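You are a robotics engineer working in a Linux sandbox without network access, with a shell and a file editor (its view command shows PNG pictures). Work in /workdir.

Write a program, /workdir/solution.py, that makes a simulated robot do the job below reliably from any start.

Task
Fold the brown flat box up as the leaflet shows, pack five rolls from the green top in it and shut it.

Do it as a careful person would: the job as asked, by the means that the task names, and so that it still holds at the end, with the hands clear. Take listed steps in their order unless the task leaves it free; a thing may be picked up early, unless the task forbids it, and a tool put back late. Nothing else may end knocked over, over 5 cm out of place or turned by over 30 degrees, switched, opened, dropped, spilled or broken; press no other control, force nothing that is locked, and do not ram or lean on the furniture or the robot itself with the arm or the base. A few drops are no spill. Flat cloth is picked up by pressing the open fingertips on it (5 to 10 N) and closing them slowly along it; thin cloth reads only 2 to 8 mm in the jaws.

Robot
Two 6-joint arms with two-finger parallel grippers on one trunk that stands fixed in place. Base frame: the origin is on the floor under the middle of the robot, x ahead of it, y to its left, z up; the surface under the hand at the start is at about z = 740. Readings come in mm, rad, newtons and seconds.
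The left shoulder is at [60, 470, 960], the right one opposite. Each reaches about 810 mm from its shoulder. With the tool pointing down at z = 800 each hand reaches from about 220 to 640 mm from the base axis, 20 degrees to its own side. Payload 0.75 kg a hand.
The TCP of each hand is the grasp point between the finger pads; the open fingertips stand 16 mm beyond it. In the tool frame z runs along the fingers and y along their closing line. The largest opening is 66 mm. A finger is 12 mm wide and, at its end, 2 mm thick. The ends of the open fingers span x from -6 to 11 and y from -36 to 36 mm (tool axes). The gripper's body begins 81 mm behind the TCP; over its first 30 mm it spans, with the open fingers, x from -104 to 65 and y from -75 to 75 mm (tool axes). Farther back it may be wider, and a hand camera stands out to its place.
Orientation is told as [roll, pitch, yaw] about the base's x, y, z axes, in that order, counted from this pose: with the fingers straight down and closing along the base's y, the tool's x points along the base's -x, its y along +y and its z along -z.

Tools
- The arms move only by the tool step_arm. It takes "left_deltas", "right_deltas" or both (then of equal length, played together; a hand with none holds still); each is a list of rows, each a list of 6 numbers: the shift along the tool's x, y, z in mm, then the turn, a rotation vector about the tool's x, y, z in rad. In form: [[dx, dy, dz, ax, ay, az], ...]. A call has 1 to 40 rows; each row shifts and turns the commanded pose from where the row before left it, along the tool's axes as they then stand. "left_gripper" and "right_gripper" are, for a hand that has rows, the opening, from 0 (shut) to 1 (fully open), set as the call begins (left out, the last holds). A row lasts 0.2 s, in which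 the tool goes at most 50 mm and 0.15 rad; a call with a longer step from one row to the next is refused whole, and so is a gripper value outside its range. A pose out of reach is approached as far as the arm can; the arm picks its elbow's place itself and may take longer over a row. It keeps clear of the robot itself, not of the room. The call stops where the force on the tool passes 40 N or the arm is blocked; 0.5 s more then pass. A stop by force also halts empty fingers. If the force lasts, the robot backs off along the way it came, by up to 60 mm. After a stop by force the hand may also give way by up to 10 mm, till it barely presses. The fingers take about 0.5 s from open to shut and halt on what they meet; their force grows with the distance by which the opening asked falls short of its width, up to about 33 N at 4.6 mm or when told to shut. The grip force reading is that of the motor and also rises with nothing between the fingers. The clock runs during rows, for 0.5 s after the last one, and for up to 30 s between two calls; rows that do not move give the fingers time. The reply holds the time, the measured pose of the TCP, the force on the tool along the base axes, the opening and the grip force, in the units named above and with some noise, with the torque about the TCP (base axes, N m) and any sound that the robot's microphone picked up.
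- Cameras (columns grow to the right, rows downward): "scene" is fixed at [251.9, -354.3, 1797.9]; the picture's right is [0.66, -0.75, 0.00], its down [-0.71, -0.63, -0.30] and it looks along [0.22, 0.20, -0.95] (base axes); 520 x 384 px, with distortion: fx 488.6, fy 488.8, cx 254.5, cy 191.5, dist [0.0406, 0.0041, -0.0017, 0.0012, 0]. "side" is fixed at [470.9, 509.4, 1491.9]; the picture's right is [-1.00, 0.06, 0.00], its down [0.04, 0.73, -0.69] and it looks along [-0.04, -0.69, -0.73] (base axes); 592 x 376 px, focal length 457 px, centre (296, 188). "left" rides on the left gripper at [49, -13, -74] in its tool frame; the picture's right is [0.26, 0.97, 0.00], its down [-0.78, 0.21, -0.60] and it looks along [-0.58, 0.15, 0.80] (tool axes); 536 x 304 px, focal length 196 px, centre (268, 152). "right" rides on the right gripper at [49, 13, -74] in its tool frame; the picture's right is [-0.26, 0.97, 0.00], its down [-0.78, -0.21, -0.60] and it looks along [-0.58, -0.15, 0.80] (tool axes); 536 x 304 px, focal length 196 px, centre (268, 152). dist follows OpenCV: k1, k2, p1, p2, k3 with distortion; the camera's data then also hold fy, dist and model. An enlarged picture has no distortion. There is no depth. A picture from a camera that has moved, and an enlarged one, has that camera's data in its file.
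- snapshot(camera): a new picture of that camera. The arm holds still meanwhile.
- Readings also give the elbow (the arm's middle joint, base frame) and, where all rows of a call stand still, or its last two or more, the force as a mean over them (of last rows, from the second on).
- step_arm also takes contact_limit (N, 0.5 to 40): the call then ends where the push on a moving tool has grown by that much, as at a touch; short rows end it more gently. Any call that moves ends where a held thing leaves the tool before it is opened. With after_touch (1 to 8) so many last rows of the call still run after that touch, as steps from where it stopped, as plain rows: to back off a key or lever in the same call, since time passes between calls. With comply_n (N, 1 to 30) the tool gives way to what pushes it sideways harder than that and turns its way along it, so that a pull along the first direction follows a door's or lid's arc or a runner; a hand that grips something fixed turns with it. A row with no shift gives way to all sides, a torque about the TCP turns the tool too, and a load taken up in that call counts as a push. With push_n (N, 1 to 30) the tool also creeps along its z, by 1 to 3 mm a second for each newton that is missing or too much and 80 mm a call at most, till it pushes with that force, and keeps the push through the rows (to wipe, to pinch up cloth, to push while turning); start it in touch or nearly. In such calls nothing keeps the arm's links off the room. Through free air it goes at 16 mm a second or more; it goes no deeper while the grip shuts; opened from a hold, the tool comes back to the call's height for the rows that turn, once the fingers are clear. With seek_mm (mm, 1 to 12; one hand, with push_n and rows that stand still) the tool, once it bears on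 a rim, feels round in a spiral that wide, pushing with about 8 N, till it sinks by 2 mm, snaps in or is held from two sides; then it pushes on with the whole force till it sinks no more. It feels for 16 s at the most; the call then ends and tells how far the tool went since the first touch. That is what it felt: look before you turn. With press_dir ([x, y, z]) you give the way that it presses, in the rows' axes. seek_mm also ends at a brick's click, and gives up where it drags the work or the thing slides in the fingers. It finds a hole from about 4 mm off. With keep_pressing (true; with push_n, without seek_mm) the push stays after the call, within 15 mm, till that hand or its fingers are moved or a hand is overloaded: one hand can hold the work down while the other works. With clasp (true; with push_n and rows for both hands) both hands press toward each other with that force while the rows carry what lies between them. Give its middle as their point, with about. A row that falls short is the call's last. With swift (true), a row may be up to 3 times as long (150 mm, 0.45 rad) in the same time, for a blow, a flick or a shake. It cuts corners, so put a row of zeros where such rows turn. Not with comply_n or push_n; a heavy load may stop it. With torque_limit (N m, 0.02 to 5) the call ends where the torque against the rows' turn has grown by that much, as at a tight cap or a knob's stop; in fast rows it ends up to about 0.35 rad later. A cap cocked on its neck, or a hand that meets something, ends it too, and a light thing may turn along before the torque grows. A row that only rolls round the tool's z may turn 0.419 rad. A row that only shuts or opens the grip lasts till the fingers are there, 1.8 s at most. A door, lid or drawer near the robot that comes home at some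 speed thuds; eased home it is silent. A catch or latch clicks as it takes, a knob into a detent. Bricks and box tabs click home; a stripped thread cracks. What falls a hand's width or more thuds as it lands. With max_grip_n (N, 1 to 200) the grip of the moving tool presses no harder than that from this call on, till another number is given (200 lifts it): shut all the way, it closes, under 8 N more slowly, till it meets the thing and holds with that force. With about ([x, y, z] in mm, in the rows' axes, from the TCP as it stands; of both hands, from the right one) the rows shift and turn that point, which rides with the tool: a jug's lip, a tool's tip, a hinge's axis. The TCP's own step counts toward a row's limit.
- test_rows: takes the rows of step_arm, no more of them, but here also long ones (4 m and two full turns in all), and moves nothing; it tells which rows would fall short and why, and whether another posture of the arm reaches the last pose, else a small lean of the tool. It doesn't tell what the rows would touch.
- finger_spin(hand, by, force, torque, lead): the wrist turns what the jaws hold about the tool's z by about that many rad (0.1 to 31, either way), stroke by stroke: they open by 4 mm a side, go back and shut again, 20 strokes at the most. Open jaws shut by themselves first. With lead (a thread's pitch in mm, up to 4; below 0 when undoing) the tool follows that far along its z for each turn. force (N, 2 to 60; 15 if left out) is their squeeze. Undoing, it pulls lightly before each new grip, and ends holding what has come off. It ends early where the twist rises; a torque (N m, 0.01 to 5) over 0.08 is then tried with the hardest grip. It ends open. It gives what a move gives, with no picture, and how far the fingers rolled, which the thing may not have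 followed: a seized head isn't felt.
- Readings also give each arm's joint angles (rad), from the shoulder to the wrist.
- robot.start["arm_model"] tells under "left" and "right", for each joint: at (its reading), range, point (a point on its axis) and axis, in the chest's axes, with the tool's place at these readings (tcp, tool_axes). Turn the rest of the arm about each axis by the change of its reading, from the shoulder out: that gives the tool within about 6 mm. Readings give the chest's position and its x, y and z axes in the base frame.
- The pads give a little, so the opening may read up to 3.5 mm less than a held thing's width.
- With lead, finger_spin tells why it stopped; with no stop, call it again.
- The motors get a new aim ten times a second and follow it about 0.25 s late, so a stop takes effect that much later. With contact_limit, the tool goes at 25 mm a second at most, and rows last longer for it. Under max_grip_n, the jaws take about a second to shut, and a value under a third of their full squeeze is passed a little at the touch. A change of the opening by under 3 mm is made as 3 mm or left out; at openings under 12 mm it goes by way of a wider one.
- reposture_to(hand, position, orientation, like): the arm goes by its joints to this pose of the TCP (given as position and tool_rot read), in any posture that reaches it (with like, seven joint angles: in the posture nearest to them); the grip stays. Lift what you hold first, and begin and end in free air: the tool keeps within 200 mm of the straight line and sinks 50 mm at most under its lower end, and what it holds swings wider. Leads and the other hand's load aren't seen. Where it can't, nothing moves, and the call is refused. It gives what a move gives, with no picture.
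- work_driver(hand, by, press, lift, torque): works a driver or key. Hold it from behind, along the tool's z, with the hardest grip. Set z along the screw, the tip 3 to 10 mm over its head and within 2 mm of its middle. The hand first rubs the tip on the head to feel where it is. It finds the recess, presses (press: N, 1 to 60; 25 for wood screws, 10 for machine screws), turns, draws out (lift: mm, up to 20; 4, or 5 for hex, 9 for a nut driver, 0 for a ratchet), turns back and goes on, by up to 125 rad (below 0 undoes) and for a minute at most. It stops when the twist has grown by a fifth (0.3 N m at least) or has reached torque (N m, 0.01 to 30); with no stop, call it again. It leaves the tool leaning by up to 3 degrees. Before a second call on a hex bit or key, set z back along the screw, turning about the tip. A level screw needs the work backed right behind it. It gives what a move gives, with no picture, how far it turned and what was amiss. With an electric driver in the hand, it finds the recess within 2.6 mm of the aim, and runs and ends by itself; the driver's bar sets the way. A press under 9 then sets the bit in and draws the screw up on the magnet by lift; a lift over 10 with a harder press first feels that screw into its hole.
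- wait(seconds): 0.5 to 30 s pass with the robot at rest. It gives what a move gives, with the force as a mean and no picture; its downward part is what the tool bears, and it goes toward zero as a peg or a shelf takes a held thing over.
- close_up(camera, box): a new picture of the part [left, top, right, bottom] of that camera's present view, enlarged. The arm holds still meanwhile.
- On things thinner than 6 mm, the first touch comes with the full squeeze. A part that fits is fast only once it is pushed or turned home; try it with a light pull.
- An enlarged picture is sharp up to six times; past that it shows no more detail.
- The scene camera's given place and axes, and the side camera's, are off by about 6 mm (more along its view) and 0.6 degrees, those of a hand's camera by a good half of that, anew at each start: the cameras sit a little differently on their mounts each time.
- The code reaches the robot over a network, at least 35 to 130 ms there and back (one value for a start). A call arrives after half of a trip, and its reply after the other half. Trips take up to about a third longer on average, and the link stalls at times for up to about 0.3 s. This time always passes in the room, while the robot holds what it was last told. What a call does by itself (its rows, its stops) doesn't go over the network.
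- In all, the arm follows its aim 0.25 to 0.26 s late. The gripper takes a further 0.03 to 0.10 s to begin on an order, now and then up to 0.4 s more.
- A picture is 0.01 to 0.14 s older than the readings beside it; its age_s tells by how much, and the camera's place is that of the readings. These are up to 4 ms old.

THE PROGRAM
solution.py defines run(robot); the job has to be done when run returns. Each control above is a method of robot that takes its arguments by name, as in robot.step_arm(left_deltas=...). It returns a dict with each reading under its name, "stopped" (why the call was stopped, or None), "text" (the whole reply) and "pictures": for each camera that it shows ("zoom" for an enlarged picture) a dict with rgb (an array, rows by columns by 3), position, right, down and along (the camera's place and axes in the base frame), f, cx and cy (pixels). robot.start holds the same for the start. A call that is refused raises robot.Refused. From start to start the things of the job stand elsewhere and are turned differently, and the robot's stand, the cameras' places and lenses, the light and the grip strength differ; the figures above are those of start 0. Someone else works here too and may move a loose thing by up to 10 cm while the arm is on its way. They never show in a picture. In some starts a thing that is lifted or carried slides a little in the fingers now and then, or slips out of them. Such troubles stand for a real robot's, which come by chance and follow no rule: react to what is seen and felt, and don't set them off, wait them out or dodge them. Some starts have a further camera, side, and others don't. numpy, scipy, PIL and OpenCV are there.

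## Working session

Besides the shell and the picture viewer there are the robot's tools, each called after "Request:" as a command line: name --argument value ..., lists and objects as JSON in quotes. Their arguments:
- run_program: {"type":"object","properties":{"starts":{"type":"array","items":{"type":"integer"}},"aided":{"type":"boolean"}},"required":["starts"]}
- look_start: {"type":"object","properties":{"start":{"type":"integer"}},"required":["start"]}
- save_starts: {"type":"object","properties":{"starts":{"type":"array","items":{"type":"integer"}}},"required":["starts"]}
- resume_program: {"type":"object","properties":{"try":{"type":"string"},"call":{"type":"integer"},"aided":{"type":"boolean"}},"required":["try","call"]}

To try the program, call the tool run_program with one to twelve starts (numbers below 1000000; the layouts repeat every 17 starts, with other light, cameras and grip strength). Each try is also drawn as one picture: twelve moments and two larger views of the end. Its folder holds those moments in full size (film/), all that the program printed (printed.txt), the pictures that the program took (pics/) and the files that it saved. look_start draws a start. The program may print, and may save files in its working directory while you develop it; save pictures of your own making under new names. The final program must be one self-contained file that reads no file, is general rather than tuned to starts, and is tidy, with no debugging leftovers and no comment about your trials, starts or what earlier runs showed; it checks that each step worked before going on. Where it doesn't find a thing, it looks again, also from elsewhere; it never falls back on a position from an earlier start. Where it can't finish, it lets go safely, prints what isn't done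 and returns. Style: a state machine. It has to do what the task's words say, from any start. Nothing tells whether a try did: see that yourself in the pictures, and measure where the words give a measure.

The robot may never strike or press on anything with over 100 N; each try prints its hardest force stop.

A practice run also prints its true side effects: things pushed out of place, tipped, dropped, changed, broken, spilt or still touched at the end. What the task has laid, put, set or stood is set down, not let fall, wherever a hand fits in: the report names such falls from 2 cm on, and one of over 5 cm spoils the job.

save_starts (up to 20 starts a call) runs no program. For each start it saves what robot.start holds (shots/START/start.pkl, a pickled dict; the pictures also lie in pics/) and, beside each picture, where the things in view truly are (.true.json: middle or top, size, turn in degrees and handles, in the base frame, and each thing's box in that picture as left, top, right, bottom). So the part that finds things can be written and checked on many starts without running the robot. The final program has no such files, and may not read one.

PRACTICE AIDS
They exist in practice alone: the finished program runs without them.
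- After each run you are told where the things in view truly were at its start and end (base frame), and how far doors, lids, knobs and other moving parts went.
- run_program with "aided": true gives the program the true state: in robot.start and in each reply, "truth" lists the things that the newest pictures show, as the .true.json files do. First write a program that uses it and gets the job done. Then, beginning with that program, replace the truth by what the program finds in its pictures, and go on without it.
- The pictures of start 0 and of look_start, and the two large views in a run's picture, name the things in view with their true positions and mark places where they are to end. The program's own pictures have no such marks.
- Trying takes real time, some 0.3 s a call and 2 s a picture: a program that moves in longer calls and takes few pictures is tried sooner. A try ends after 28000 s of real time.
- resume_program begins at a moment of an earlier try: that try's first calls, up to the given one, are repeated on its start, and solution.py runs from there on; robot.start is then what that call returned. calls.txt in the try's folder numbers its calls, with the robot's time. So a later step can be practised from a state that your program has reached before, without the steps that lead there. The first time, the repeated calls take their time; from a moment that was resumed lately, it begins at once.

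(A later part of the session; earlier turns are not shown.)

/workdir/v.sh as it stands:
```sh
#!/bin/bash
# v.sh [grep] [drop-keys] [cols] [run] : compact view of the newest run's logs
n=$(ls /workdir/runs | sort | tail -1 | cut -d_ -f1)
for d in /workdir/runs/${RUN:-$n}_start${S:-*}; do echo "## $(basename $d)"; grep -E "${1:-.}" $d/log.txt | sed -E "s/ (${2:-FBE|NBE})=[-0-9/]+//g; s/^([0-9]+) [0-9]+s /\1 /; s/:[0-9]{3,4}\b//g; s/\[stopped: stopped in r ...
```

Request:
run_program --starts '[1,2,4,5,6,7,11,13,15,16]' --aided true

```text
start 1: the program ran to its end; ended at 1539 s after 969 calls; force stops 1, the hardest at 58 N; side effects: none; picture: runs/103_start1/film.png
truly, at the start (base frame, mm): brown flat box middle [531.0, -317.0, 741.0], turned 179.0 degrees; roll middle [351.0, 13.0, 750.0], turned -102.0 degrees; brown flat box inside top [531.0, -319.0, 743.0], turned 179.0 degrees; roll middle [556.0, 134.0, 750.0], turned 54.0 degrees; roll middle [578.0, -17.0, 750.0], turned 122.0 degrees; roll middle [490.0, -44.0, 750.0], turned -22.0 degrees; roll middle [433.0, 121.0, 750.0], turned -58.0 degrees; brown flat box right side middle [398.0, -314.0, 741.0], turned to 0.0 degrees (shut 90.0, open 0.0); brown flat box right front ear middle [401.0, -207.0, 741.0], turned to -0.0 degrees (shut 90.0, open 0.0); brown flat box front wall middle [534.0, -209.0, 741.0], turned to -0.0 degrees (shut 90.0, open 0.0); brown flat box right back ear middle [396.0, -422.0, 741.0], turned to 0.0 degrees (shut 90.0, open 0.0); brown flat box back wall middle [529.0, -425.0, 741.0], turned to -0.0 degrees (shut 90.0, open 0.0); brown flat box wall top middle [534.0, -179.0, 741.0], turned to -0.0 degrees (shut 90.0, open 0.0); brown flat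 box inner wall middle [535.0, -150.0, 741.0], turned to -0.0 degrees (shut 90.0, open 0.0); brown flat box left side middle [665.0, -320.0, 741.0], turned to 0.0 degrees (shut 90.0, open 0.0); brown flat box left front ear middle [667.0, -212.0, 741.0], turned to -0.0 degrees (shut 90.0, open 0.0)
truly, at the end (base frame, mm): brown flat box middle [404.0, 65.0, 741.0], turned -179.0 degrees; roll middle [403.0, 61.0, 753.0], turned 88.0 degrees; brown flat box inside top [404.0, 64.0, 743.0], turned -179.0 degrees; roll middle [357.0, 102.0, 753.0], turned -101.0 degrees; roll middle [357.0, 20.0, 753.0], turned -132.0 degrees; roll middle [453.0, 22.0, 753.0], turned 103.0 degrees; roll middle [451.0, 102.0, 753.0], turned -60.0 degrees; hinge pin middle [515.0, 572.0, 759.0], turned -90.0 degrees; pin rest middle [495.0, 575.0, 750.0], turned -90.0 degrees; brown flat box wall top middle [403.0, 144.0, 795.0], turned to 84.9 degrees (shut 90.0, open 0.0); brown flat box right front ear middle [326.0, 143.0, 768.0], turned to 89.6 degrees (shut 90.0, open 0.0); hinge pin middle [553.0, 572.0, 759.0], turned -90.0 degrees; brown flat box front wall middle [403.0, 147.0, 768.0], turned to 89.5 degrees (shut 90.0, open 0.0); brown flat box inner wall middle [403.0, 140.0, 769.0], turned to 94.3 degrees (shut 90.0, open 0.0); brown flat box lid flap middle [403.0, 136.0, 766.0], turned to 85.3 degrees (shut 90.0, open 0.0); brown flat box left front ear middle [480.0, 145.0, 768.0], turned to 89.6 degrees (shut 90.0, open 0.0)
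truly, parts that move: brown flat box right side turns from 90 (shut) to 0 (open) degrees: 0 at the start, 0 to 139.9 on the way, 90 at the end; brown flat box right front ear turns from 90 (shut) to 0 (open) degrees: -0 at the start, -10.9 to 170.1 on the way, 89.6 at the end; brown flat box front wall turns from 90 (shut) to 0 (open) degrees: -0 at the start, -0.2 to 90.6 on the way, 89.5 at the end; brown flat box right back ear turns from 90 (shut) to 0 (open) degrees: 0 at the start, -10.9 to 171.7 on the way, 89.5 at the end; brown flat box back wall turns from 90 (shut) to 0 (open) degrees: -0 at the start, -0.3 to 90.5 on the way, 87.8 at the end; brown flat box wall top turns from 90 (shut) to 0 (open) degrees: -0 at the start, -0.1 to 98.5 on the way, 84.9 at the end; brown flat box inner wall turns from 90 (shut) to 0 (open) degrees: -0 at the start, -1.1 to 109.1 on the way, 94.3 at the end; brown flat box left side turns from 90 (shut) to 0 (open) degrees: 0 at the start, 0 to 129.2 on the way, 90.7 at the end

start 2: the program ran to its end; ended at 1293 s after 838 calls; force stops 0; side effects: none; picture: runs/103_start2/film.png
truly, at the start (base frame, mm): brown flat box middle [435.0, -249.0, 741.0], turned 179.0 degrees; roll middle [347.0, 76.0, 750.0], turned -33.0 degrees; brown flat box inside top [435.0, -250.0, 743.0], turned 179.0 degrees; roll middle [310.0, -24.0, 750.0], turned -65.0 degrees; roll middle [440.0, -20.0, 750.0], turned 10.0 degrees; roll middle [447.0, 82.0, 750.0], turned 29.0 degrees; roll middle [556.0, 22.0, 750.0], turned 82.0 degrees; brown flat box right side middle [302.0, -246.0, 741.0], turned to 0.0 degrees (shut 90.0, open 0.0); brown flat box front wall middle [437.0, -140.0, 741.0], turned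 to -0.0 degrees (shut 90.0, open 0.0); brown flat box back wall middle [433.0, -357.0, 741.0], turned to -0.0 degrees (shut 90.0, open 0.0); brown flat box right front ear middle [304.0, -139.0, 741.0], turned to -0.0 degrees (shut 90.0, open 0.0); brown flat box wall top middle [438.0, -111.0, 741.0], turned to -0.0 degrees (shut 90.0, open 0.0); brown flat box right back ear middle [300.0, -354.0, 741.0], turned to 0.0 degrees (shut 90.0, open 0.0); brown flat box inner wall middle [438.0, -81.0, 741.0], turned to -0.0 degrees (shut 90.0, open 0.0); brown flat box left side middle [568.0, -251.0, 741.0], turned to 0.0 degrees (shut 90.0, open 0.0); brown flat box left front ear middle [570.0, -144.0, 741.0], turned to -0.0 degrees (shut 90.0, open 0.0)
truly, at the end (base frame, mm): brown flat box middle [406.0, 64.0, 741.0], turned -179.0 degrees; roll middle [455.0, 24.0, 753.0], turned -12.0 degrees; roll middle [360.0, 17.0, 753.0], turned 53.0 degrees; roll middle [359.0, 99.0, 753.0], turned -31.0 degrees; hinge pin middle [389.0, 522.0, 759.0], turned -90.0 degrees; hinge pin middle [427.0, 522.0, 759.0], turned -90.0 degrees; hinge pin middle [465.0, 522.0, 759.0], turned -90.0 degrees; pin rest middle [445.0, 525.0, 750.0], turned -90.0 degrees; hinge pin middle [503.0, 522.0, 759.0], turned -90.0 degrees; brown flat box wall top middle [405.0, 142.0, 795.0], turned to 82.1 degrees (shut 90.0, open 0.0); brown flat box right front ear middle [327.0, 141.0, 768.0], turned to 89.6 degrees (shut 90.0, open 0.0); brown flat box front wall middle [405.0, 146.0, 768.0], turned to 89.5 degrees (shut 90.0, open 0.0); brown flat box inner wall middle [405.0, 138.0, 769.0], turned to 97.0 degrees (shut 90.0, open 0.0); brown flat box lid flap middle [405.0, 134.0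, 767.0], turned to 85.6 degrees (shut 90.0, open 0.0); brown flat box left front ear middle [482.0, 144.0, 768.0], turned to 89.6 degrees (shut 90.0, open 0.0); brown flat box right side middle [300.0, 62.0, 768.0], turned to 89.6 degrees (shut 90.0, open 0.0)
truly, parts that move: brown flat box right side turns from 90 (shut) to 0 (open) degrees: 0 at the start, 0 to 140.9 on the way, 89.6 at the end; brown flat box front wall turns from 90 (shut) to 0 (open) degrees: -0 at the start, -0.2 to 92 on the way, 89.5 at the end; brown flat box back wall turns from 90 (shut) to 0 (open) degrees: -0 at the start, -0.6 to 90.5 on the way, 87.7 at the end; brown flat box right front ear turns from 90 (shut) to 0 (open) degrees: -0 at the start, -12.9 to 169.9 on the way, 89.6 at the end; brown flat box wall top turns from 90 (shut) to 0 (open) degrees: -0 at the start, -0.1 to 98.4 on the way, 82.1 at the end; brown flat box right back ear turns from 90 (shut) to 0 (open) degrees: 0 at the start, -12.9 to 168.7 on the way, 89.7 at the end; brown flat box inner wall turns from 90 (shut) to 0 (open) degrees: -0 at the start, -1.4 to 109.9 on the way, 97 at the end; brown flat box left side turns from 90 (shut) to 0 (open) degrees: 0 at the start, 0 to 138.9 on the way, 89.6 at the end

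start 4: the program ran to its end; ended at 1335 s after 844 calls; force stops 0; side effects: none; picture: runs/103_start4/film.png
truly, at the start (base frame, mm): brown flat box middle [448.0, -245.0, 741.0], turned -153.0 degrees; roll middle [291.0, 26.0, 750.0], turned -94.0 degrees; brown flat box inside top [449.0, -246.0, 743.0], turned -153.0 degrees; roll middle [322.0, 142.0, 750.0], turned -15.0 degrees; roll middle [461.0, 38.0, 750.0], turned -16.0 degrees; roll middle [487.0, 123.0, 750.0], turned 118.0 degrees; roll middle [460.0, 256.0, 750.0], turned 69.0 degrees; brown flat box right front ear middle [281.0, -210.0, 741.0], turned to -0.0 degrees (shut 90.0, open 0.0); brown flat box front wall middle [399.0, -148.0, 741.0], turned to -0.0 degrees (shut 90.0, open 0.0); brown flat box right side middle [330.0, -306.0, 741.0], turned to 0.0 degrees (shut 90.0, open 0.0); brown flat box wall top middle [385.0, -122.0, 741.0], turned to -0.0 degrees (shut 90.0, open 0.0); brown flat box inner wall middle [372.0, -96.0, 741.0], turned to -0.0 degrees (shut 90.0, open 0.0); brown flat box right back ear middle [379.0, -401.0, 741.0], turned to 0.0 degrees (shut 90.0, open 0.0); brown flat box back wall middle [498.0, -341.0, 741.0], turned to -0.0 degrees (shut 90.0, open 0.0); brown flat box left front ear middle [517.0, -88.0, 741.0], turned to -0.0 degrees (shut 90.0, open 0.0); brown flat box left side middle [567.0, -184.0, 741.0], turned to 0.0 degrees (shut 90.0, open 0.0)
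truly, at the end (base frame, mm): brown flat box middle [406.0, 59.0, 741.0], turned -180.0 degrees; roll middle [356.0, 15.0, 753.0], turned -50.0 degrees; brown flat box inside top [406.0, 57.0, 743.0], turned -180.0 degrees; roll middle [453.0, 14.0, 753.0], turned -64.0 degrees; roll middle [358.0, 99.0, 753.0], turned -117.0 degrees; roll middle [406.0, 58.0, 753.0], turned 103.0 degrees; brown flat box wall top middle [406.0, 138.0, 795.0], turned to 87.9 degrees (shut 90.0, open 0.0); brown flat box right front ear middle [328.0, 137.0, 768.0], turned to 89.6 degrees (shut 90.0, open 0.0); brown flat box front wall middle [406.0, 141.0, 768.0], turned to 89.5 degrees (shut 90.0, open 0.0); pin rest middle [445.0, 675.0, 750.0], turned -90.0 degrees; brown flat box inner wall middle [406.0, 134.0, 769.0], turned to 91.3 degrees (shut 90.0, open 0.0); brown flat box lid flap middle [406.0, 129.0, 767.0], turned to 85.6 degrees (shut 90.0, open 0.0); brown flat box left front ear middle [483.0, 138.0, 768.0], turned to 89.6 degrees (shut 90.0, open 0.0); brown flat box right side middle [299.0, 59.0, 768.0], turned to 89.6 degrees (shut 90.0, open 0.0); brown flat box right lid wing middle [304.0, 54.0, 771.0], turned to 91.7 degrees (shut 90.0, open 0.0); brown flat box lid middle [406.0, 52.0, 792.0], turned to 94.2 degrees (shut 90.0, open 0.0)
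truly, parts that move: brown flat box right front ear turns from 90 (shut) to 0 (open) degrees: -0 at the start, -12.4 to 167.4 on the way, 89.6 at the end; brown flat box front wall turns from 90 (shut) to 0 (open) degrees: -0 at the start, -0.2 to 90.6 on the way, 89.5 at the end; brown flat box right side turns from 90 (shut) to 0 (open) degrees: 0 at the start, 0 to 140.8 on the way, 89.6 at the end; brown flat box wall top turns from 90 (shut) to 0 (open) degrees: -0 at the start, -0.1 to 98.4 on the way, 87.9 at the end; brown flat box inner wall turns from 90 (shut) to 0 (open) degrees: -0 at the start, -1.2 to 110.9 on the way, 91.3 at the end; brown flat box right back ear turns from 90 (shut) to 0 (open) degrees: 0 at the start, -12.4 to 166.1 on the way, 89.6 at the end; brown flat box back wall turns from 90 (shut) to 0 (open) degrees: -0 at the start, -0.5 to 90.5 on the way, 87.8 at the end; brown flat box left front ear turns from 90 (shut) to 0 (open) degrees: -0 at the start, -11.1 to 172 on the way, 89.6 at the end

start 5: the program ran to its end; ended at 1514 s after 894 calls; force stops 2, the hardest at 54 N; side effects: none; picture: runs/103_start5/film.png
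truly, at the start (base frame, mm): brown flat box middle [481.0, -305.0, 741.0], turned -163.0 degrees; roll middle [437.0, -16.0, 750.0], turned 14.0 degrees; brown flat box inside top [481.0, -306.0, 743.0], turned -163.0 degrees; roll middle [361.0, -34.0, 750.0], turned -86.0 degrees; roll middle [390.0, 119.0, 750.0], turned -11.0 degrees; roll middle [506.0, 76.0, 750.0], turned 55.0 degrees; roll middle [592.0, -81.0, 750.0], turned 110.0 degrees; brown flat box right side middle [353.0, -344.0, 741.0], turned to 0.0 degrees (shut 90.0, open 0.0); brown flat box right front ear middle [322.0, -241.0, 741.0], turned to -0.0 degrees (shut 90.0, open 0.0); brown flat box front wall middle [449.0, -201.0, 741.0], turned to -0.0 degrees (shut 90.0, open 0.0); brown flat box wall top middle [440.0, -172.0, 741.0], turned to -0.0 degrees (shut 90.0, open 0.0); brown flat box inner wall middle [431.0, -144.0, 741.0], turned to -0.0 degrees (shut 90.0, open 0.0); brown flat box right back ear middle [385.0, -446.0, 741.0], turned to 0.0 degrees (shut 90.0, open 0.0); brown flat box back wall middle [512.0, -408.0, 741.0], turned to -0.0 degrees (shut 90.0, open 0.0); brown flat box left side middle [608.0, -265.0, 741.0], turned to 0.0 degrees (shut 90.0, open 0.0); brown flat box left front ear middle [576.0, -163.0, 741.0], turned to -0.0 degrees (shut 90.0, open 0.0)
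truly, at the end (base frame, mm): brown flat box middle [402.0, 71.0, 741.0], turned -180.0 degrees; roll middle [354.0, 109.0, 753.0], turned -61.0 degrees; brown flat box inside top [402.0, 70.0, 743.0], turned -180.0 degrees; roll middle [451.0, 110.0, 753.0], turned 15.0 degrees; roll middle [449.0, 27.0, 753.0], turned -18.0 degrees; roll middle [353.0, 30.0, 753.0], turned -37.0 degrees; roll middle [402.0, 68.0, 753.0], turned 179.0 degrees; hinge pin middle [427.0, 522.0, 759.0], turned -90.0 degrees; hinge pin middle [465.0, 522.0, 759.0], turned -90.0 degrees; pin rest middle [445.0, 525.0, 750.0], turned -90.0 degrees; hinge pin middle [503.0, 522.0, 759.0], turned -90.0 degrees; brown flat box wall top middle [402.0, 150.0, 795.0], turned to 85.5 degrees (shut 90.0, open 0.0); brown flat box right front ear middle [324.0, 149.0, 768.0], turned to 89.6 degrees (shut 90.0, open 0.0); brown flat box front wall middle [402.0, 153.0, 768.0], turned to 89.5 degrees (shut 90.0, open 0.0); brown flat box inner wall middle [402.0, 146.0, 769.0], turned to 93.7 degrees (shut 90.0, open 0.0); brown flat box lid flap middle [402.0, 142.0, 767.0], turned to 85.5 degrees (shut 90.0, open 0.0)
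truly, parts that move: brown flat box right side turns from 90 (shut) to 0 (open) degrees: 0 at the start, 0 to 140.1 on the way, 89.6 at the end; brown flat box right front ear turns from 90 (shut) to 0 (open) degrees: -0 at the start, -11.5 to 164.4 on the way, 89.6 at the end; brown flat box front wall turns from 90 (shut) to 0 (open) degrees: -0 at the start, -0.7 to 93.8 on the way, 89.5 at the end; brown flat box wall top turns from 90 (shut) to 0 (open) degrees: -0 at the start, -0.1 to 98.3 on the way, 85.5 at the end; brown flat box inner wall turns from 90 (shut) to 0 (open) degrees: -0 at the start, -1.3 to 109.7 on the way, 93.7 at the end; brown flat box right back ear turns from 90 (shut) to 0 (open) degrees: 0 at the start, -11.5 to 167.2 on the way, 89.7 at the end; brown flat box back wall turns from 90 (shut) to 0 (open) degrees: -0 at the start, -0.1 to 90.5 on the way, 87.7 at the end; brown flat box left side turns from 90 (shut) to 0 (open) degrees: 0 at the start, 0 to 139.5 on the way, 89.5 at the end

start 6: the program ran to its end; ended at 880 s after 520 calls; force stops 1, the hardest at 43 N; side effects: band box inner is still touched; picture: runs/103_start6/film.png
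truly, at the start (base frame, mm): brown flat box middle [450.0, -174.0, 741.0], turned 171.0 degrees; roll middle [397.0, 75.0, 750.0], turned -90.0 degrees; brown flat box inside top [449.0, -176.0, 743.0], turned 171.0 degrees; roll middle [610.0, 74.0, 750.0], turned 110.0 degrees; roll middle [544.0, 189.0, 750.0], turned 81.0 degrees; roll middle [440.0, 222.0, 750.0], turned -47.0 degrees; roll middle [495.0, 76.0, 750.0], turned 17.0 degrees; brown flat box right side middle [318.0, -153.0, 741.0], turned to 0.0 degrees (shut 90.0, open 0.0); brown flat box front wall middle [467.0, -68.0, 741.0], turned to -0.0 degrees (shut 90.0, open 0.0); brown flat box right front ear middle [335.0, -47.0, 741.0], turned to -0.0 degrees (shut 90.0, open 0.0); brown flat box back wall middle [432.0, -281.0, 741.0], turned to -0.0 degrees (shut 90.0, open 0.0); brown flat box right back ear middle [301.0, -259.0, 741.0], turned to 0.0 degrees (shut 90.0, open 0.0); brown flat box wall top middle [472.0, -38.0, 741.0], turned to -0.0 degrees (shut 90.0, open 0.0); brown flat box inner wall middle [476.0, -9.0, 741.0], turned to -0.0 degrees (shut 90.0, open 0.0); brown flat box left side middle [581.0, -196.0, 741.0], turned to 0.0 degrees (shut 90.0, open 0.0); brown flat box left front ear middle [598.0, -90.0, 741.0], turned to -0.0 degrees (shut 90.0, open 0.0)
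truly, at the end (base frame, mm): brown flat box middle [401.0, -117.0, 741.0], turned 179.0 degrees; roll middle [330.0, 208.0, 750.0], turned 15.0 degrees; brown flat box inside top [400.0, -119.0, 743.0], turned 179.0 degrees; roll middle [383.0, 251.0, 750.0], turned -50.0 degrees; roll middle [604.0, 213.0, 750.0], turned 122.0 degrees; roll middle [440.0, 222.0, 750.0], turned -47.0 degrees; roll middle [544.0, 189.0, 750.0], turned 81.0 degrees; brown flat box wall top middle [402.0, -37.0, 798.0], turned to 23.2 degrees (shut 90.0, open 0.0); brown flat box inner wall middle [401.0, -64.0, 798.0], turned to 73.2 degrees (shut 90.0, open 0.0); brown flat box right front ear middle [320.0, -39.0, 773.0], turned to 91.7 degrees (shut 90.0, open 0.0); brown flat box front wall middle [402.0, -36.0, 768.0], turned to 89.8 degrees (shut 90.0, open 0.0); brown flat box left side middle [512.0, -119.0, 768.0], turned to 79.6 degrees (shut 90.0, open 0.0); brown flat box left back ear middle [482.0, -198.0, 773.0], turned to 88.6 degrees (shut 90.0, open 0.0); brown flat box right side middle [290.0, -116.0, 768.0], turned to 80.3 degrees (shut 90.0, open 0.0); brown flat box left front ear middle [484.0, -41.0, 773.0], turned to 92.0 degrees (shut 90.0, open 0.0); brown flat box right back ear middle [317.0, -195.0, 773.0], turned to 88.4 degrees (shut 90.0, open 0.0)
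truly, parts that move: brown flat box right side turns from 90 (shut) to 0 (open) degrees: 0 at the start, 0 to 142 on the way, 80.3 at the end; brown flat box front wall turns from 90 (shut) to 0 (open) degrees: -0 at the start, -0.2 to 94.1 on the way, 89.8 at the end; brown flat box right front ear turns from 90 (shut) to 0 (open) degrees: -0 at the start, -15.6 to 164.6 on the way, 91.7 at the end; brown flat box back wall turns from 90 (shut) to 0 (open) degrees: -0 at the start, -0.4 to 1.6 on the way, 0 at the end; brown flat box right back ear turns from 90 (shut) to 0 (open) degrees: 0 at the start, -15.5 to 170.9 on the way, 88.4 at the end; brown flat box wall top turns from 90 (shut) to 0 (open) degrees: -0 at the start, -0 to 28.3 on the way, 23.2 at the end; brown flat box inner wall turns from 90 (shut) to 0 (open) degrees: -0 at the start, -0 to 79.7 on the way, 73.2 at the end; brown flat box left side turns from 90 (shut) to 0 (open) degrees: 0 at the start, 0 to 138.6 on the way, 79.6 at the end

start 7: the program ran to its end; ended at 1472 s after 906 calls; force stops 0; side effects: none; picture: runs/103_start7/film.png
truly, at the start (base frame, mm): brown flat box middle [447.0, -117.0, 741.0], turned 138.0 degrees; roll middle [539.0, 266.0, 750.0], turned 88.0 degrees; brown flat box inside top [446.0, -119.0, 743.0], turned 138.0 degrees; roll middle [321.0, 251.0, 750.0], turned -20.0 degrees; roll middle [431.0, 160.0, 750.0], turned -4.0 degrees; roll middle [559.0, 164.0, 750.0], turned 111.0 degrees; roll middle [328.0, 173.0, 750.0], turned -90.0 degrees; brown flat box right back ear middle [276.0, -108.0, 741.0], turned to 0.0 degrees (shut 90.0, open 0.0); brown flat box right side middle [349.0, -28.0, 741.0], turned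 to 0.0 degrees (shut 90.0, open 0.0); brown flat box back wall middle [375.0, -198.0, 741.0], turned to -0.0 degrees (shut 90.0, open 0.0); brown flat box right lid wing middle [212.0, -194.0, 741.0], turned to 0.0 degrees (shut 90.0, open 0.0); brown flat box right front ear middle [421.0, 52.0, 741.0], turned to -0.0 degrees (shut 90.0, open 0.0); brown flat box lid middle [305.0, -274.0, 741.0], turned to -0.0 degrees (shut 90.0, open 0.0); brown flat box front wall middle [520.0, -37.0, 741.0], turned to -0.0 degrees (shut 90.0, open 0.0); brown flat box wall top middle [540.0, -15.0, 741.0], turned to -0.0 degrees (shut 90.0, open 0.0); brown flat box left back ear middle [474.0, -286.0, 741.0], turned to 0.0 degrees (shut 90.0, open 0.0)
truly, at the end (base frame, mm): brown flat box middle [401.0, 27.0, 741.0], turned -180.0 degrees; roll middle [449.0, -18.0, 753.0], turned 116.0 degrees; brown flat box inside top [401.0, 25.0, 743.0], turned -180.0 degrees; roll middle [402.0, 23.0, 753.0], turned 32.0 degrees; roll middle [352.0, -18.0, 753.0], turned -68.0 degrees; roll middle [448.0, 65.0, 753.0], turned -135.0 degrees; roll middle [352.0, 63.0, 753.0], turned 18.0 degrees; hinge pin middle [388.0, 722.0, 759.0], turned -90.0 degrees; hinge pin middle [426.0, 722.0, 759.0], turned -90.0 degrees; brown flat box wall top middle [400.0, 105.0, 796.0], turned to 72.3 degrees (shut 90.0, open 0.0); brown flat box right front ear middle [323.0, 105.0, 768.0], turned to 89.6 degrees (shut 90.0, open 0.0); brown flat box front wall middle [400.0, 108.0, 768.0], turned to 89.8 degrees (shut 90.0, open 0.0); hinge pin middle [464.0, 722.0, 759.0], turned -90.0 degrees; brown flat box inner wall middle [400.0, 101.0, 770.0], turned to 106.5 degrees (shut 90.0, open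 0.0); pin rest middle [445.0, 725.0, 750.0], turned -90.0 degrees; brown flat box lid flap middle [400.0, 97.0, 766.0], turned to 85.2 degrees (shut 90.0, open 0.0)
truly, parts that move: brown flat box right back ear turns from 90 (shut) to 0 (open) degrees: 0 at the start, -5.5 to 168.7 on the way, 90 at the end; brown flat box right side turns from 90 (shut) to 0 (open) degrees: 0 at the start, 0 to 138.3 on the way, 89.7 at the end; brown flat box back wall turns from 90 (shut) to 0 (open) degrees: -0 at the start, -0.6 to 90.5 on the way, 87.8 at the end; brown flat box right lid wing turns from 90 (shut) to 0 (open) degrees: 0 at the start, 0 to 166.2 on the way, 93.9 at the end; brown flat box right front ear turns from 90 (shut) to 0 (open) degrees: -0 at the start, -5.4 to 166.7 on the way, 89.6 at the end; brown flat box lid turns from 90 (shut) to 0 (open) degrees: -0 at the start, -1.7 to 94.6 on the way, 94.6 at the end; brown flat box front wall turns from 90 (shut) to 0 (open) degrees: -0 at the start, -0.8 to 92 on the way, 89.8 at the end; brown flat box wall top turns from 90 (shut) to 0 (open) degrees: -0 at the start, -0 to 79.5 on the way, 72.3 at the end

start 11: the program ran to its end; ended at 1641 s after 1033 calls; force stops 4, the hardest at 45 N; side effects: band box roll is still touched; band box inner is still touched; band box back is still touched; picture: runs/103_start11/film.png
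truly, at the start (base frame, mm): brown flat box middle [411.0, -333.0, 741.0], turned -154.0 degrees; roll middle [450.0, 52.0, 750.0], turned 51.0 degrees; brown flat box inside top [411.0, -335.0, 743.0], turned -154.0 degrees; roll middle [335.0, 18.0, 750.0], turned -39.0 degrees; roll middle [332.0, -74.0, 750.0], turned -115.0 degrees; roll middle [564.0, -101.0, 750.0], turned 132.0 degrees; roll middle [453.0, -73.0, 750.0], turned 11.0 degrees; hinge pin middle [389.0, 472.0, 759.0], turned -90.0 degrees; hinge pin middle [427.0, 472.0, 759.0], turned -90.0 degrees; hinge pin middle [465.0, 472.0, 759.0], turned -90.0 degrees; pin rest middle [445.0, 475.0, 750.0], turned -90.0 degrees; hinge pin middle [503.0, 472.0, 759.0], turned -90.0 degrees; brown flat box back wall middle [457.0, -431.0, 741.0], turned to -0.0 degrees (shut 90.0, open 0.0); brown flat box right back ear middle [337.0, -487.0, 741.0], turned to 0.0 degrees (shut 90.0, open 0.0); brown flat box right side middle [291.0, -390.0, 741.0], turned to 0.0 degrees (shut 90.0, open 0.0); brown flat box lid middle [502.0, -524.0, 741.0], turned to 0.0 degrees (shut 90.0, open 0.0)
truly, at the end (base frame, mm): brown flat box middle [430.0, 43.0, 752.0], turned -170.0 degrees; roll middle [481.0, 34.0, 766.0], turned 52.0 degrees; brown flat box inside top [430.0, 42.0, 754.0], turned -170.0 degrees; roll middle [477.0, 86.0, 759.0], turned -53.0 degrees; roll middle [376.0, 70.0, 759.0], turned -126.0 degrees; roll middle [385.0, 18.0, 766.0], turned -27.0 degrees; roll middle [429.0, 48.0, 763.0], turned -140.0 degrees; brown flat box wall top middle [408.0, 164.0, 778.0], turned to 54.0 degrees (shut 90.0, open 0.0); brown flat box back wall middle [444.0, -34.0, 789.0], turned to 87.0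 degrees (shut 90.0, open 0.0); brown flat box inner wall middle [412.0, 142.0, 794.0], turned to 57.1 degrees (shut 90.0, open 0.0); brown flat box front wall middle [412.0, 144.0, 758.0], turned to 45.5 degrees (shut 90.0, open 0.0); brown flat box left back ear middle [524.0, -11.0, 794.0], turned to 96.2 degrees (shut 90.0, open 0.0); brown flat box left front ear middle [497.0, 139.0, 774.0], turned to 89.0 degrees (shut 90.0, open 0.0); brown flat box right back ear middle [361.0, -41.0, 793.0], turned to 94.4 degrees (shut 90.0, open 0.0); brown flat box right front ear middle [334.0, 110.0, 773.0], turned to 88.6 degrees (shut 90.0, open 0.0); brown flat box lid flap middle [417.0, 113.0, 883.0], turned to 69.6 degrees (shut 90.0, open 0.0)
truly, parts that move: brown flat box back wall turns from 90 (shut) to 0 (open) degrees: -0 at the start, -0.3 to 94.3 on the way, 87 at the end; brown flat box right back ear turns from 90 (shut) to 0 (open) degrees: 0 at the start, -18.3 to 170.6 on the way, 94.4 at the end; brown flat box right side turns from 90 (shut) to 0 (open) degrees: 0 at the start, 0 to 145.1 on the way, 82.7 at the end; brown flat box lid turns from 90 (shut) to 0 (open) degrees: 0 at the start, -0.5 to 92.5 on the way, 55.2 at the end; brown flat box right lid wing turns from 90 (shut) to 0 (open) degrees: 0 at the start, 0 to 165.6 on the way, 90.2 at the end; brown flat box left back ear turns from 90 (shut) to 0 (open) degrees: 0 at the start, -7.8 to 172 on the way, 96.2 at the end; brown flat box right front ear turns from 90 (shut) to 0 (open) degrees: -0 at the start, -18.3 to 170.1 on the way, 88.6 at the end; brown flat box front wall turns from 90 (shut) to 0 (open) degrees: -0 at the start, -0.2 to 91.8 on the way, 45.5 at the end

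start 13: the program ran to its end; ended at 1331 s after 848 calls; force stops 0; side effects: none; picture: runs/103_start13/film.png
truly, at the start (base frame, mm): brown flat box middle [479.0, -197.0, 741.0], turned 167.0 degrees; roll middle [503.0, 81.0, 750.0], turned 87.0 degrees; brown flat box inside top [478.0, -199.0, 743.0], turned 167.0 degrees; roll middle [321.0, 63.0, 750.0], turned -100.0 degrees; roll middle [521.0, 210.0, 750.0], turned 50.0 degrees; roll middle [374.0, 164.0, 750.0], turned -63.0 degrees; roll middle [406.0, 54.0, 750.0], turned 21.0 degrees; brown flat box right side middle [349.0, -168.0, 741.0], turned to 0.0 degrees (shut 90.0, open 0.0); brown flat box right front ear middle [372.0, -63.0, 741.0], turned to -0.0 degrees (shut 90.0, open 0.0); brown flat box front wall middle [502.0, -92.0, 741.0], turned to -0.0 degrees (shut 90.0, open 0.0); brown flat box wall top middle [509.0, -63.0, 741.0], turned to -0.0 degrees (shut 90.0, open 0.0); brown flat box inner wall middle [515.0, -34.0, 741.0], turned to -0.0 degrees (shut 90.0, open 0.0); brown flat box right back ear middle [325.0, -273.0, 741.0], turned to 0.0 degrees (shut 90.0, open 0.0); brown flat box back wall middle [455.0, -303.0, 741.0], turned to -0.0 degrees (shut 90.0, open 0.0); brown flat box left side middle [609.0, -227.0, 741.0], turned to 0.0 degrees (shut 90.0, open 0.0); brown flat box left front ear middle [632.0, -122.0, 741.0], turned to -0.0 degrees (shut 90.0, open 0.0)
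truly, at the end (base frame, mm): brown flat box middle [406.0, 63.0, 741.0], turned -180.0 degrees; roll middle [406.0, 63.0, 753.0], turned -31.0 degrees; brown flat box inside top [406.0, 61.0, 743.0], turned -180.0 degrees; roll middle [454.0, 20.0, 753.0], turned 54.0 degrees; roll middle [359.0, 99.0, 753.0], turned -130.0 degrees; roll middle [454.0, 101.0, 753.0], turned 60.0 degrees; roll middle [360.0, 19.0, 753.0], turned -8.0 degrees; hinge pin middle [389.0, 622.0, 759.0], turned -90.0 degrees; hinge pin middle [427.0, 622.0, 759.0], turned -90.0 degrees; hinge pin middle [465.0, 622.0, 759.0], turned -90.0 degrees; pin rest middle [445.0, 625.0, 750.0], turned -90.0 degrees; hinge pin middle [503.0, 622.0, 759.0], turned -90.0 degrees; brown flat box wall top middle [406.0, 141.0, 795.0], turned to 85.2 degrees (shut 90.0, open 0.0); brown flat box right front ear middle [328.0, 141.0, 768.0], turned to 89.6 degrees (shut 90.0, open 0.0); brown flat box front wall middle [406.0, 145.0, 768.0], turned to 89.5 degrees (shut 90.0, open 0.0); brown flat box inner wall middle [406.0, 138.0, 769.0], turned to 94.0 degrees (shut 90.0, open 0.0)
truly, parts that move: brown flat box right side turns from 90 (shut) to 0 (open) degrees: 0 at the start, 0 to 136.7 on the way, 89.5 at the end; brown flat box right front ear turns from 90 (shut) to 0 (open) degrees: -0 at the start, -4.4 to 165.5 on the way, 89.6 at the end; brown flat box front wall turns from 90 (shut) to 0 (open) degrees: -0 at the start, -0.2 to 90.6 on the way, 89.5 at the end; brown flat box wall top turns from 90 (shut) to 0 (open) degrees: -0 at the start, -0 to 98.3 on the way, 85.2 at the end; brown flat box inner wall turns from 90 (shut) to 0 (open) degrees: -0 at the start, -1.1 to 111.1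 on the way, 94 at the end; brown flat box right back ear turns from 90 (shut) to 0 (open) degrees: 0 at the start, -4.4 to 169 on the way, 89.5 at the end; brown flat box back wall turns from 90 (shut) to 0 (open) degrees: -0 at the start, -0.2 to 90.5 on the way, 87.6 at the end; brown flat box left side turns from 90 (shut) to 0 (open) degrees: 0 at the start, 0 to 136.9 on the way, 89.1 at the end

start 15: the program ran to its end; ended at 1526 s after 937 calls; force stops 0; side effects: roll was let fall 5 cm into its place; picture: runs/103_start15/film.png
truly, at the start (base frame, mm): brown flat box middle [447.0, -162.0, 741.0], turned 175.0 degrees; roll middle [390.0, 80.0, 750.0], turned 10.0 degrees; brown flat box inside top [447.0, -164.0, 743.0], turned 175.0 degrees; roll middle [491.0, 111.0, 750.0], turned 85.0 degrees; roll middle [490.0, 195.0, 750.0], turned 30.0 degrees; roll middle [272.0, 44.0, 750.0], turned -88.0 degrees; roll middle [274.0, 173.0, 750.0], turned -52.0 degrees; brown flat box right side middle [314.0, -151.0, 741.0], turned to 0.0 degrees (shut 90.0, open 0.0); brown flat box right front ear middle [323.0, -44.0, 741.0], turned to -0.0 degrees (shut 90.0, open 0.0); brown flat box front wall middle [455.0, -54.0, 741.0], turned to -0.0 degrees (shut 90.0, open 0.0); brown flat box wall top middle [458.0, -24.0, 741.0], turned to -0.0 degrees (shut 90.0, open 0.0); brown flat box right back ear middle [305.0, -259.0, 741.0], turned to 0.0 degrees (shut 90.0, open 0.0); brown flat box inner wall middle [460.0, 5.0, 741.0], turned to -0.0 degrees (shut 90.0, open 0.0); brown flat box back wall middle [438.0, -270.0, 741.0], turned to -0.0 degrees (shut 90.0, open 0.0); brown flat box left side middle [579.0, -173.0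, 741.0], turned to 0.0 degrees (shut 90.0, open 0.0); brown flat box left front ear middle [588.0, -66.0, 741.0], turned to -0.0 degrees (shut 90.0, open 0.0)
truly, at the end (base frame, mm): brown flat box middle [392.0, 32.0, 741.0], turned -179.0 degrees; roll middle [441.0, -10.0, 753.0], turned 64.0 degrees; brown flat box inside top [392.0, 30.0, 743.0], turned -179.0 degrees; roll middle [439.0, 68.0, 753.0], turned -33.0 degrees; roll middle [395.0, 29.0, 753.0], turned 60.0 degrees; hinge pin middle [339.0, 622.0, 759.0], turned -90.0 degrees; hinge pin middle [377.0, 622.0, 759.0], turned -90.0 degrees; hinge pin middle [415.0, 622.0, 759.0], turned -90.0 degrees; pin rest middle [395.0, 625.0, 750.0], turned -90.0 degrees; hinge pin middle [453.0, 622.0, 759.0], turned -90.0 degrees; brown flat box wall top middle [391.0, 110.0, 795.0], turned to 75.1 degrees (shut 90.0, open 0.0); brown flat box right front ear middle [314.0, 110.0, 768.0], turned to 89.6 degrees (shut 90.0, open 0.0); brown flat box front wall middle [391.0, 114.0, 768.0], turned to 89.7 degrees (shut 90.0, open 0.0); brown flat box inner wall middle [391.0, 107.0, 770.0], turned to 103.8 degrees (shut 90.0, open 0.0); brown flat box lid flap middle [391.0, 102.0, 767.0], turned to 85.8 degrees (shut 90.0, open 0.0); brown flat box left front ear middle [469.0, 111.0, 768.0], turned to 89.6 degrees (shut 90.0, open 0.0)
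truly, parts that move: brown flat box right side turns from 90 (shut) to 0 (open) degrees: 0 at the start, 0 to 139.1 on the way, 89.6 at the end; brown flat box right front ear turns from 90 (shut) to 0 (open) degrees: -0 at the start, -9.5 to 166.4 on the way, 89.6 at the end; brown flat box front wall turns from 90 (shut) to 0 (open) degrees: -0 at the start, -0.7 to 91.2 on the way, 89.7 at the end; brown flat box wall top turns from 90 (shut) to 0 (open) degrees: -0 at the start, -0.1 to 80.5 on the way, 75.1 at the end; brown flat box right back ear turns from 90 (shut) to 0 (open) degrees: 0 at the start, -9.4 to 171 on the way, 90.2 at the end; brown flat box inner wall turns from 90 (shut) to 0 (open) degrees: -0 at the start, -0.1 to 120.9 on the way, 103.8 at the end; brown flat box back wall turns from 90 (shut) to 0 (open) degrees: -0 at the start, -1.6 to 90.5 on the way, 87.9 at the end; brown flat box left side turns from 90 (shut) to 0 (open) degrees: 0 at the start, 0 to 137.8 on the way, 88.7 at the end

start 16: the program ran to its end; ended at 1356 s after 846 calls; force stops 1, the hardest at 40 N; side effects: none; picture: runs/103_start16/film.png
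truly, at the start (base frame, mm): brown flat box middle [516.0, -298.0, 741.0], turned 171.0 degrees; roll middle [463.0, 67.0, 750.0], turned 26.0 degrees; brown flat box inside top [516.0, -299.0, 743.0], turned 171.0 degrees; roll middle [454.0, -17.0, 750.0], turned 19.0 degrees; roll middle [366.0, -48.0, 750.0], turned -107.0 degrees; roll middle [370.0, 103.0, 750.0], turned -11.0 degrees; roll middle [561.0, 12.0, 750.0], turned 140.0 degrees; brown flat box right side middle [385.0, -277.0, 741.0], turned to 0.0 degrees (shut 90.0, open 0.0); brown flat box right front ear middle [402.0, -171.0, 741.0], turned to -0.0 degrees (shut 90.0, open 0.0); brown flat box right back ear middle [368.0, -383.0, 741.0], turned to 0.0 degrees (shut 90.0, open 0.0); brown flat box front wall middle [533.0, -191.0, 741.0], turned to -0.0 degrees (shut 90.0, open 0.0); brown flat box wall top middle [538.0, -161.0, 741.0], turned to -0.0 degrees (shut 90.0, open 0.0); brown flat box inner wall middle [543.0, -132.0, 741.0], turned to -0.0 degrees (shut 90.0, open 0.0); brown flat box back wall middle [499.0, -405.0, 741.0], turned to -0.0 degrees (shut 90.0, open 0.0); brown flat box right lid wing middle [362.0, -490.0, 741.0], turned to 0.0 degrees (shut 90.0, open 0.0); brown flat box left side middle [648.0, -319.0, 741.0], turned to 0.0 degrees (shut 90.0, open 0.0)
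truly, at the end (base frame, mm): brown flat box middle [395.0, 61.0, 741.0], turned 180.0 degrees; roll middle [343.0, 94.0, 753.0], turned -49.0 degrees; brown flat box inside top [395.0, 59.0, 743.0], turned 180.0 degrees; roll middle [440.0, 96.0, 753.0], turned -19.0 degrees; roll middle [441.0, 15.0, 753.0], turned 82.0 degrees; roll middle [345.0, 16.0, 753.0], turned -19.0 degrees; roll middle [392.0, 56.0, 753.0], turned -50.0 degrees; hinge pin middle [438.0, 572.0, 759.0], turned -90.0 degrees; hinge pin middle [476.0, 572.0, 759.0], turned -90.0 degrees; hinge pin middle [514.0, 572.0, 759.0], turned -90.0 degrees; pin rest middle [495.0, 575.0, 750.0], turned -90.0 degrees; brown flat box wall top middle [396.0, 139.0, 795.0], turned to 82.0 degrees (shut 90.0, open 0.0); brown flat box right front ear middle [318.0, 140.0, 768.0], turned to 89.6 degrees (shut 90.0, open 0.0); hinge pin middle [552.0, 572.0, 759.0], turned -90.0 degrees; brown flat box front wall middle [396.0, 143.0, 768.0], turned to 89.5 degrees (shut 90.0, open 0.0); brown flat box inner wall middle [396.0, 135.0, 769.0], turned to 97.2 degrees (shut 90.0, open 0.0)
truly, parts that move: brown flat box right side turns from 90 (shut) to 0 (open) degrees: 0 at the start, 0 to 140.8 on the way, 89.5 at the end; brown flat box right front ear turns from 90 (shut) to 0 (open) degrees: -0 at the start, -12.6 to 168 on the way, 89.6 at the end; brown flat box right back ear turns from 90 (shut) to 0 (open) degrees: 0 at the start, -12.6 to 168.3 on the way, 89.6 at the end; brown flat box front wall turns from 90 (shut) to 0 (open) degrees: -0 at the start, -0.6 to 93.8 on the way, 89.5 at the end; brown flat box wall top turns from 90 (shut) to 0 (open) degrees: -0 at the start, -0 to 98.2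 on the way, 82 at the end; brown flat box inner wall turns from 90 (shut) to 0 (open) degrees: -0 at the start, -0.4 to 111.1 on the way, 97.2 at the end; brown flat box back wall turns from 90 (shut) to 0 (open) degrees: -0 at the start, -0.4 to 90.5 on the way, 87.5 at the end; brown flat box right lid wing turns from 90 (shut) to 0 (open) degrees: 0 at the start, 0 to 155.7 on the way, 88 at the end
```

```bash
cd /workdir; cat > sum.sh <<'E'
#!/bin/bash
# sum.sh : setbacks and end of the newest batch
./v.sh "SETBACK|SHOT|Error|Trace" "FBE|NBE|NFE|FFE" 400 | sed -E 's/stopped in row ([0-9]+) \((left|right) hand\): the force[^;]*; the commanded pose is now the measured one/FORCE \2/; s/!!! SETBACK/!/; s/\[\[.*//' | cut -c1-170
E
chmod +x sum.sh; ./sum.sh; cat runs/$(ls runs | sort | tail -1 | cut -d_ -f1)_*/printed.txt | grep -v "^ *$" | grep -v Setback | cut -c1-80
```

```text
## 103_start1
! far_side the box does not look as expected observe <- look_from <- measure_flap <- fold_flap <- far_side
! far_side the box does not look as expected observe <- look_from <- measure_flap <- fold_flap <- far_side
! lock left hand out of reach, approached as far as the arm can send <- set_width <- work_walls <- press_tabs_home <- lock
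! front_wall FORCE right send <- pin <- front_wall
SHOT end front=90 inner=94 rim=85 tuck=85 box 404 65 1 
## 103_start11
! near_side FORCE right send <- push <- fold <- fold_flap <- near_side
! lock stopped in row 3 (left hand): the arm was blocked (hand on the other arm); the commanded pose is now the measured one send <- push <- work_walls <- press_tabs_home
! lid_flaps FORCE right send <- move <- land <- fold_flap <- lid_flaps
! check the box does not look as expected observe <- look_from <- check
! shut FORCE right send <- push <- push_back_wall_up <- shut
! shut FORCE right send <- settle <- push <- push_back_wall_up <- shut
SHOT end back=87 front=46 inner=57 rim=54 tuck=70 box 430 43 10 UP 752 7 
## 103_start13
! pack stopped in row 5 (left hand): the held thing left the tool; the commanded pose is now the measured one send <- move <- travel <- carry <- pack
SHOT end front=90 inner=94 rim=85 box 406 63 0 
## 103_start15
! clear a roll is not where it was carry <- shift_roll <- put_rolls_aside <- clear
! lock stopped in row 3 (left hand): the arm was blocked (hand on the other arm); the commanded pose is now the measured one send <- push <- work_walls <- press_tabs_home
! lip_over the box does not look as expected observe <- roll_lip_over <- lip_over
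! pack stopped in row 9 (left hand): the held thing left the tool; the commanded pose is now the measured one send <- move <- travel <- carry <- pack
SHOT end front=90 inner=104 rim=75 box 392 32 1 
## 103_start16
! lid_flaps FORCE right send <- push <- fold <- fold_flap <- lid_flaps
SHOT end front=90 inner=97 rim=82 box 395 61 0 
## 103_start2
SHOT end front=90 inner=97 rim=82 box 406 64 1 
## 103_start4
SHOT end front=90 inner=91 NS=90 NW=92 rim=88 tuck=86 box 406 59 0 
## 103_start5
! clear stopped in row 6 (left hand): the held thing left the tool; the commanded pose is now the measured one send <- move <- travel <- carry <- shift_roll <- put_rolls_
! lock left hand out of reach, approached as far as the arm can send <- set_width <- work_walls <- press_tabs_home <- lock
! front_wall FORCE right send <- pin <- front_wall
SHOT end front=90 inner=94 rim=86 tuck=86 box 402 71 0 
## 103_start6
! back_ears the box does not look as expected observe <- bring <- turn_ears_in <- back_ears
! lip_over the box does not look as expected observe <- roll_lip_over <- lip_over
! lip_over the box does not look as expected observe <- roll_lip_over <- lip_over
! front_wall the box does not look as expected observe <- bring <- front_wall
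! lip_over the box does not look as expected observe <- roll_lip_over <- lip_over
! lip_over the box does not look as expected observe <- roll_lip_over <- lip_over
SHOT end FS=80 front=90 inner=73 NS=80 rim=23 box 401 -117 -1 
## 103_start7
! lock stopped in row 1 (left hand): the arm was blocked (hand on the other arm); the commanded pose is now the measured one send <- set_width <- work_walls <- press_tabs
SHOT end front=90 inner=106 rim=72 tuck=85 box 401 27 0 
The box is folded, packed with five rolls and shut.
calls 969 setbacks 4
calls 1033 setbacks 6
The box is folded, packed with five rolls and shut.
calls 848 setbacks 1
The box is folded, packed with five rolls and shut.
calls 937 setbacks 4
The box is folded, packed with five rolls and shut.
calls 846 setbacks 1
The box is folded, packed with five rolls and shut.
calls 838 setbacks 0
The box is folded, packed with five rolls and shut.
calls 844 setbacks 0
The box is folded, packed with five rolls and shut.
calls 894 setbacks 3
calls 520 setbacks 6
The box is folded, packed with five rolls and shut.
calls 906 setbacks 1
```

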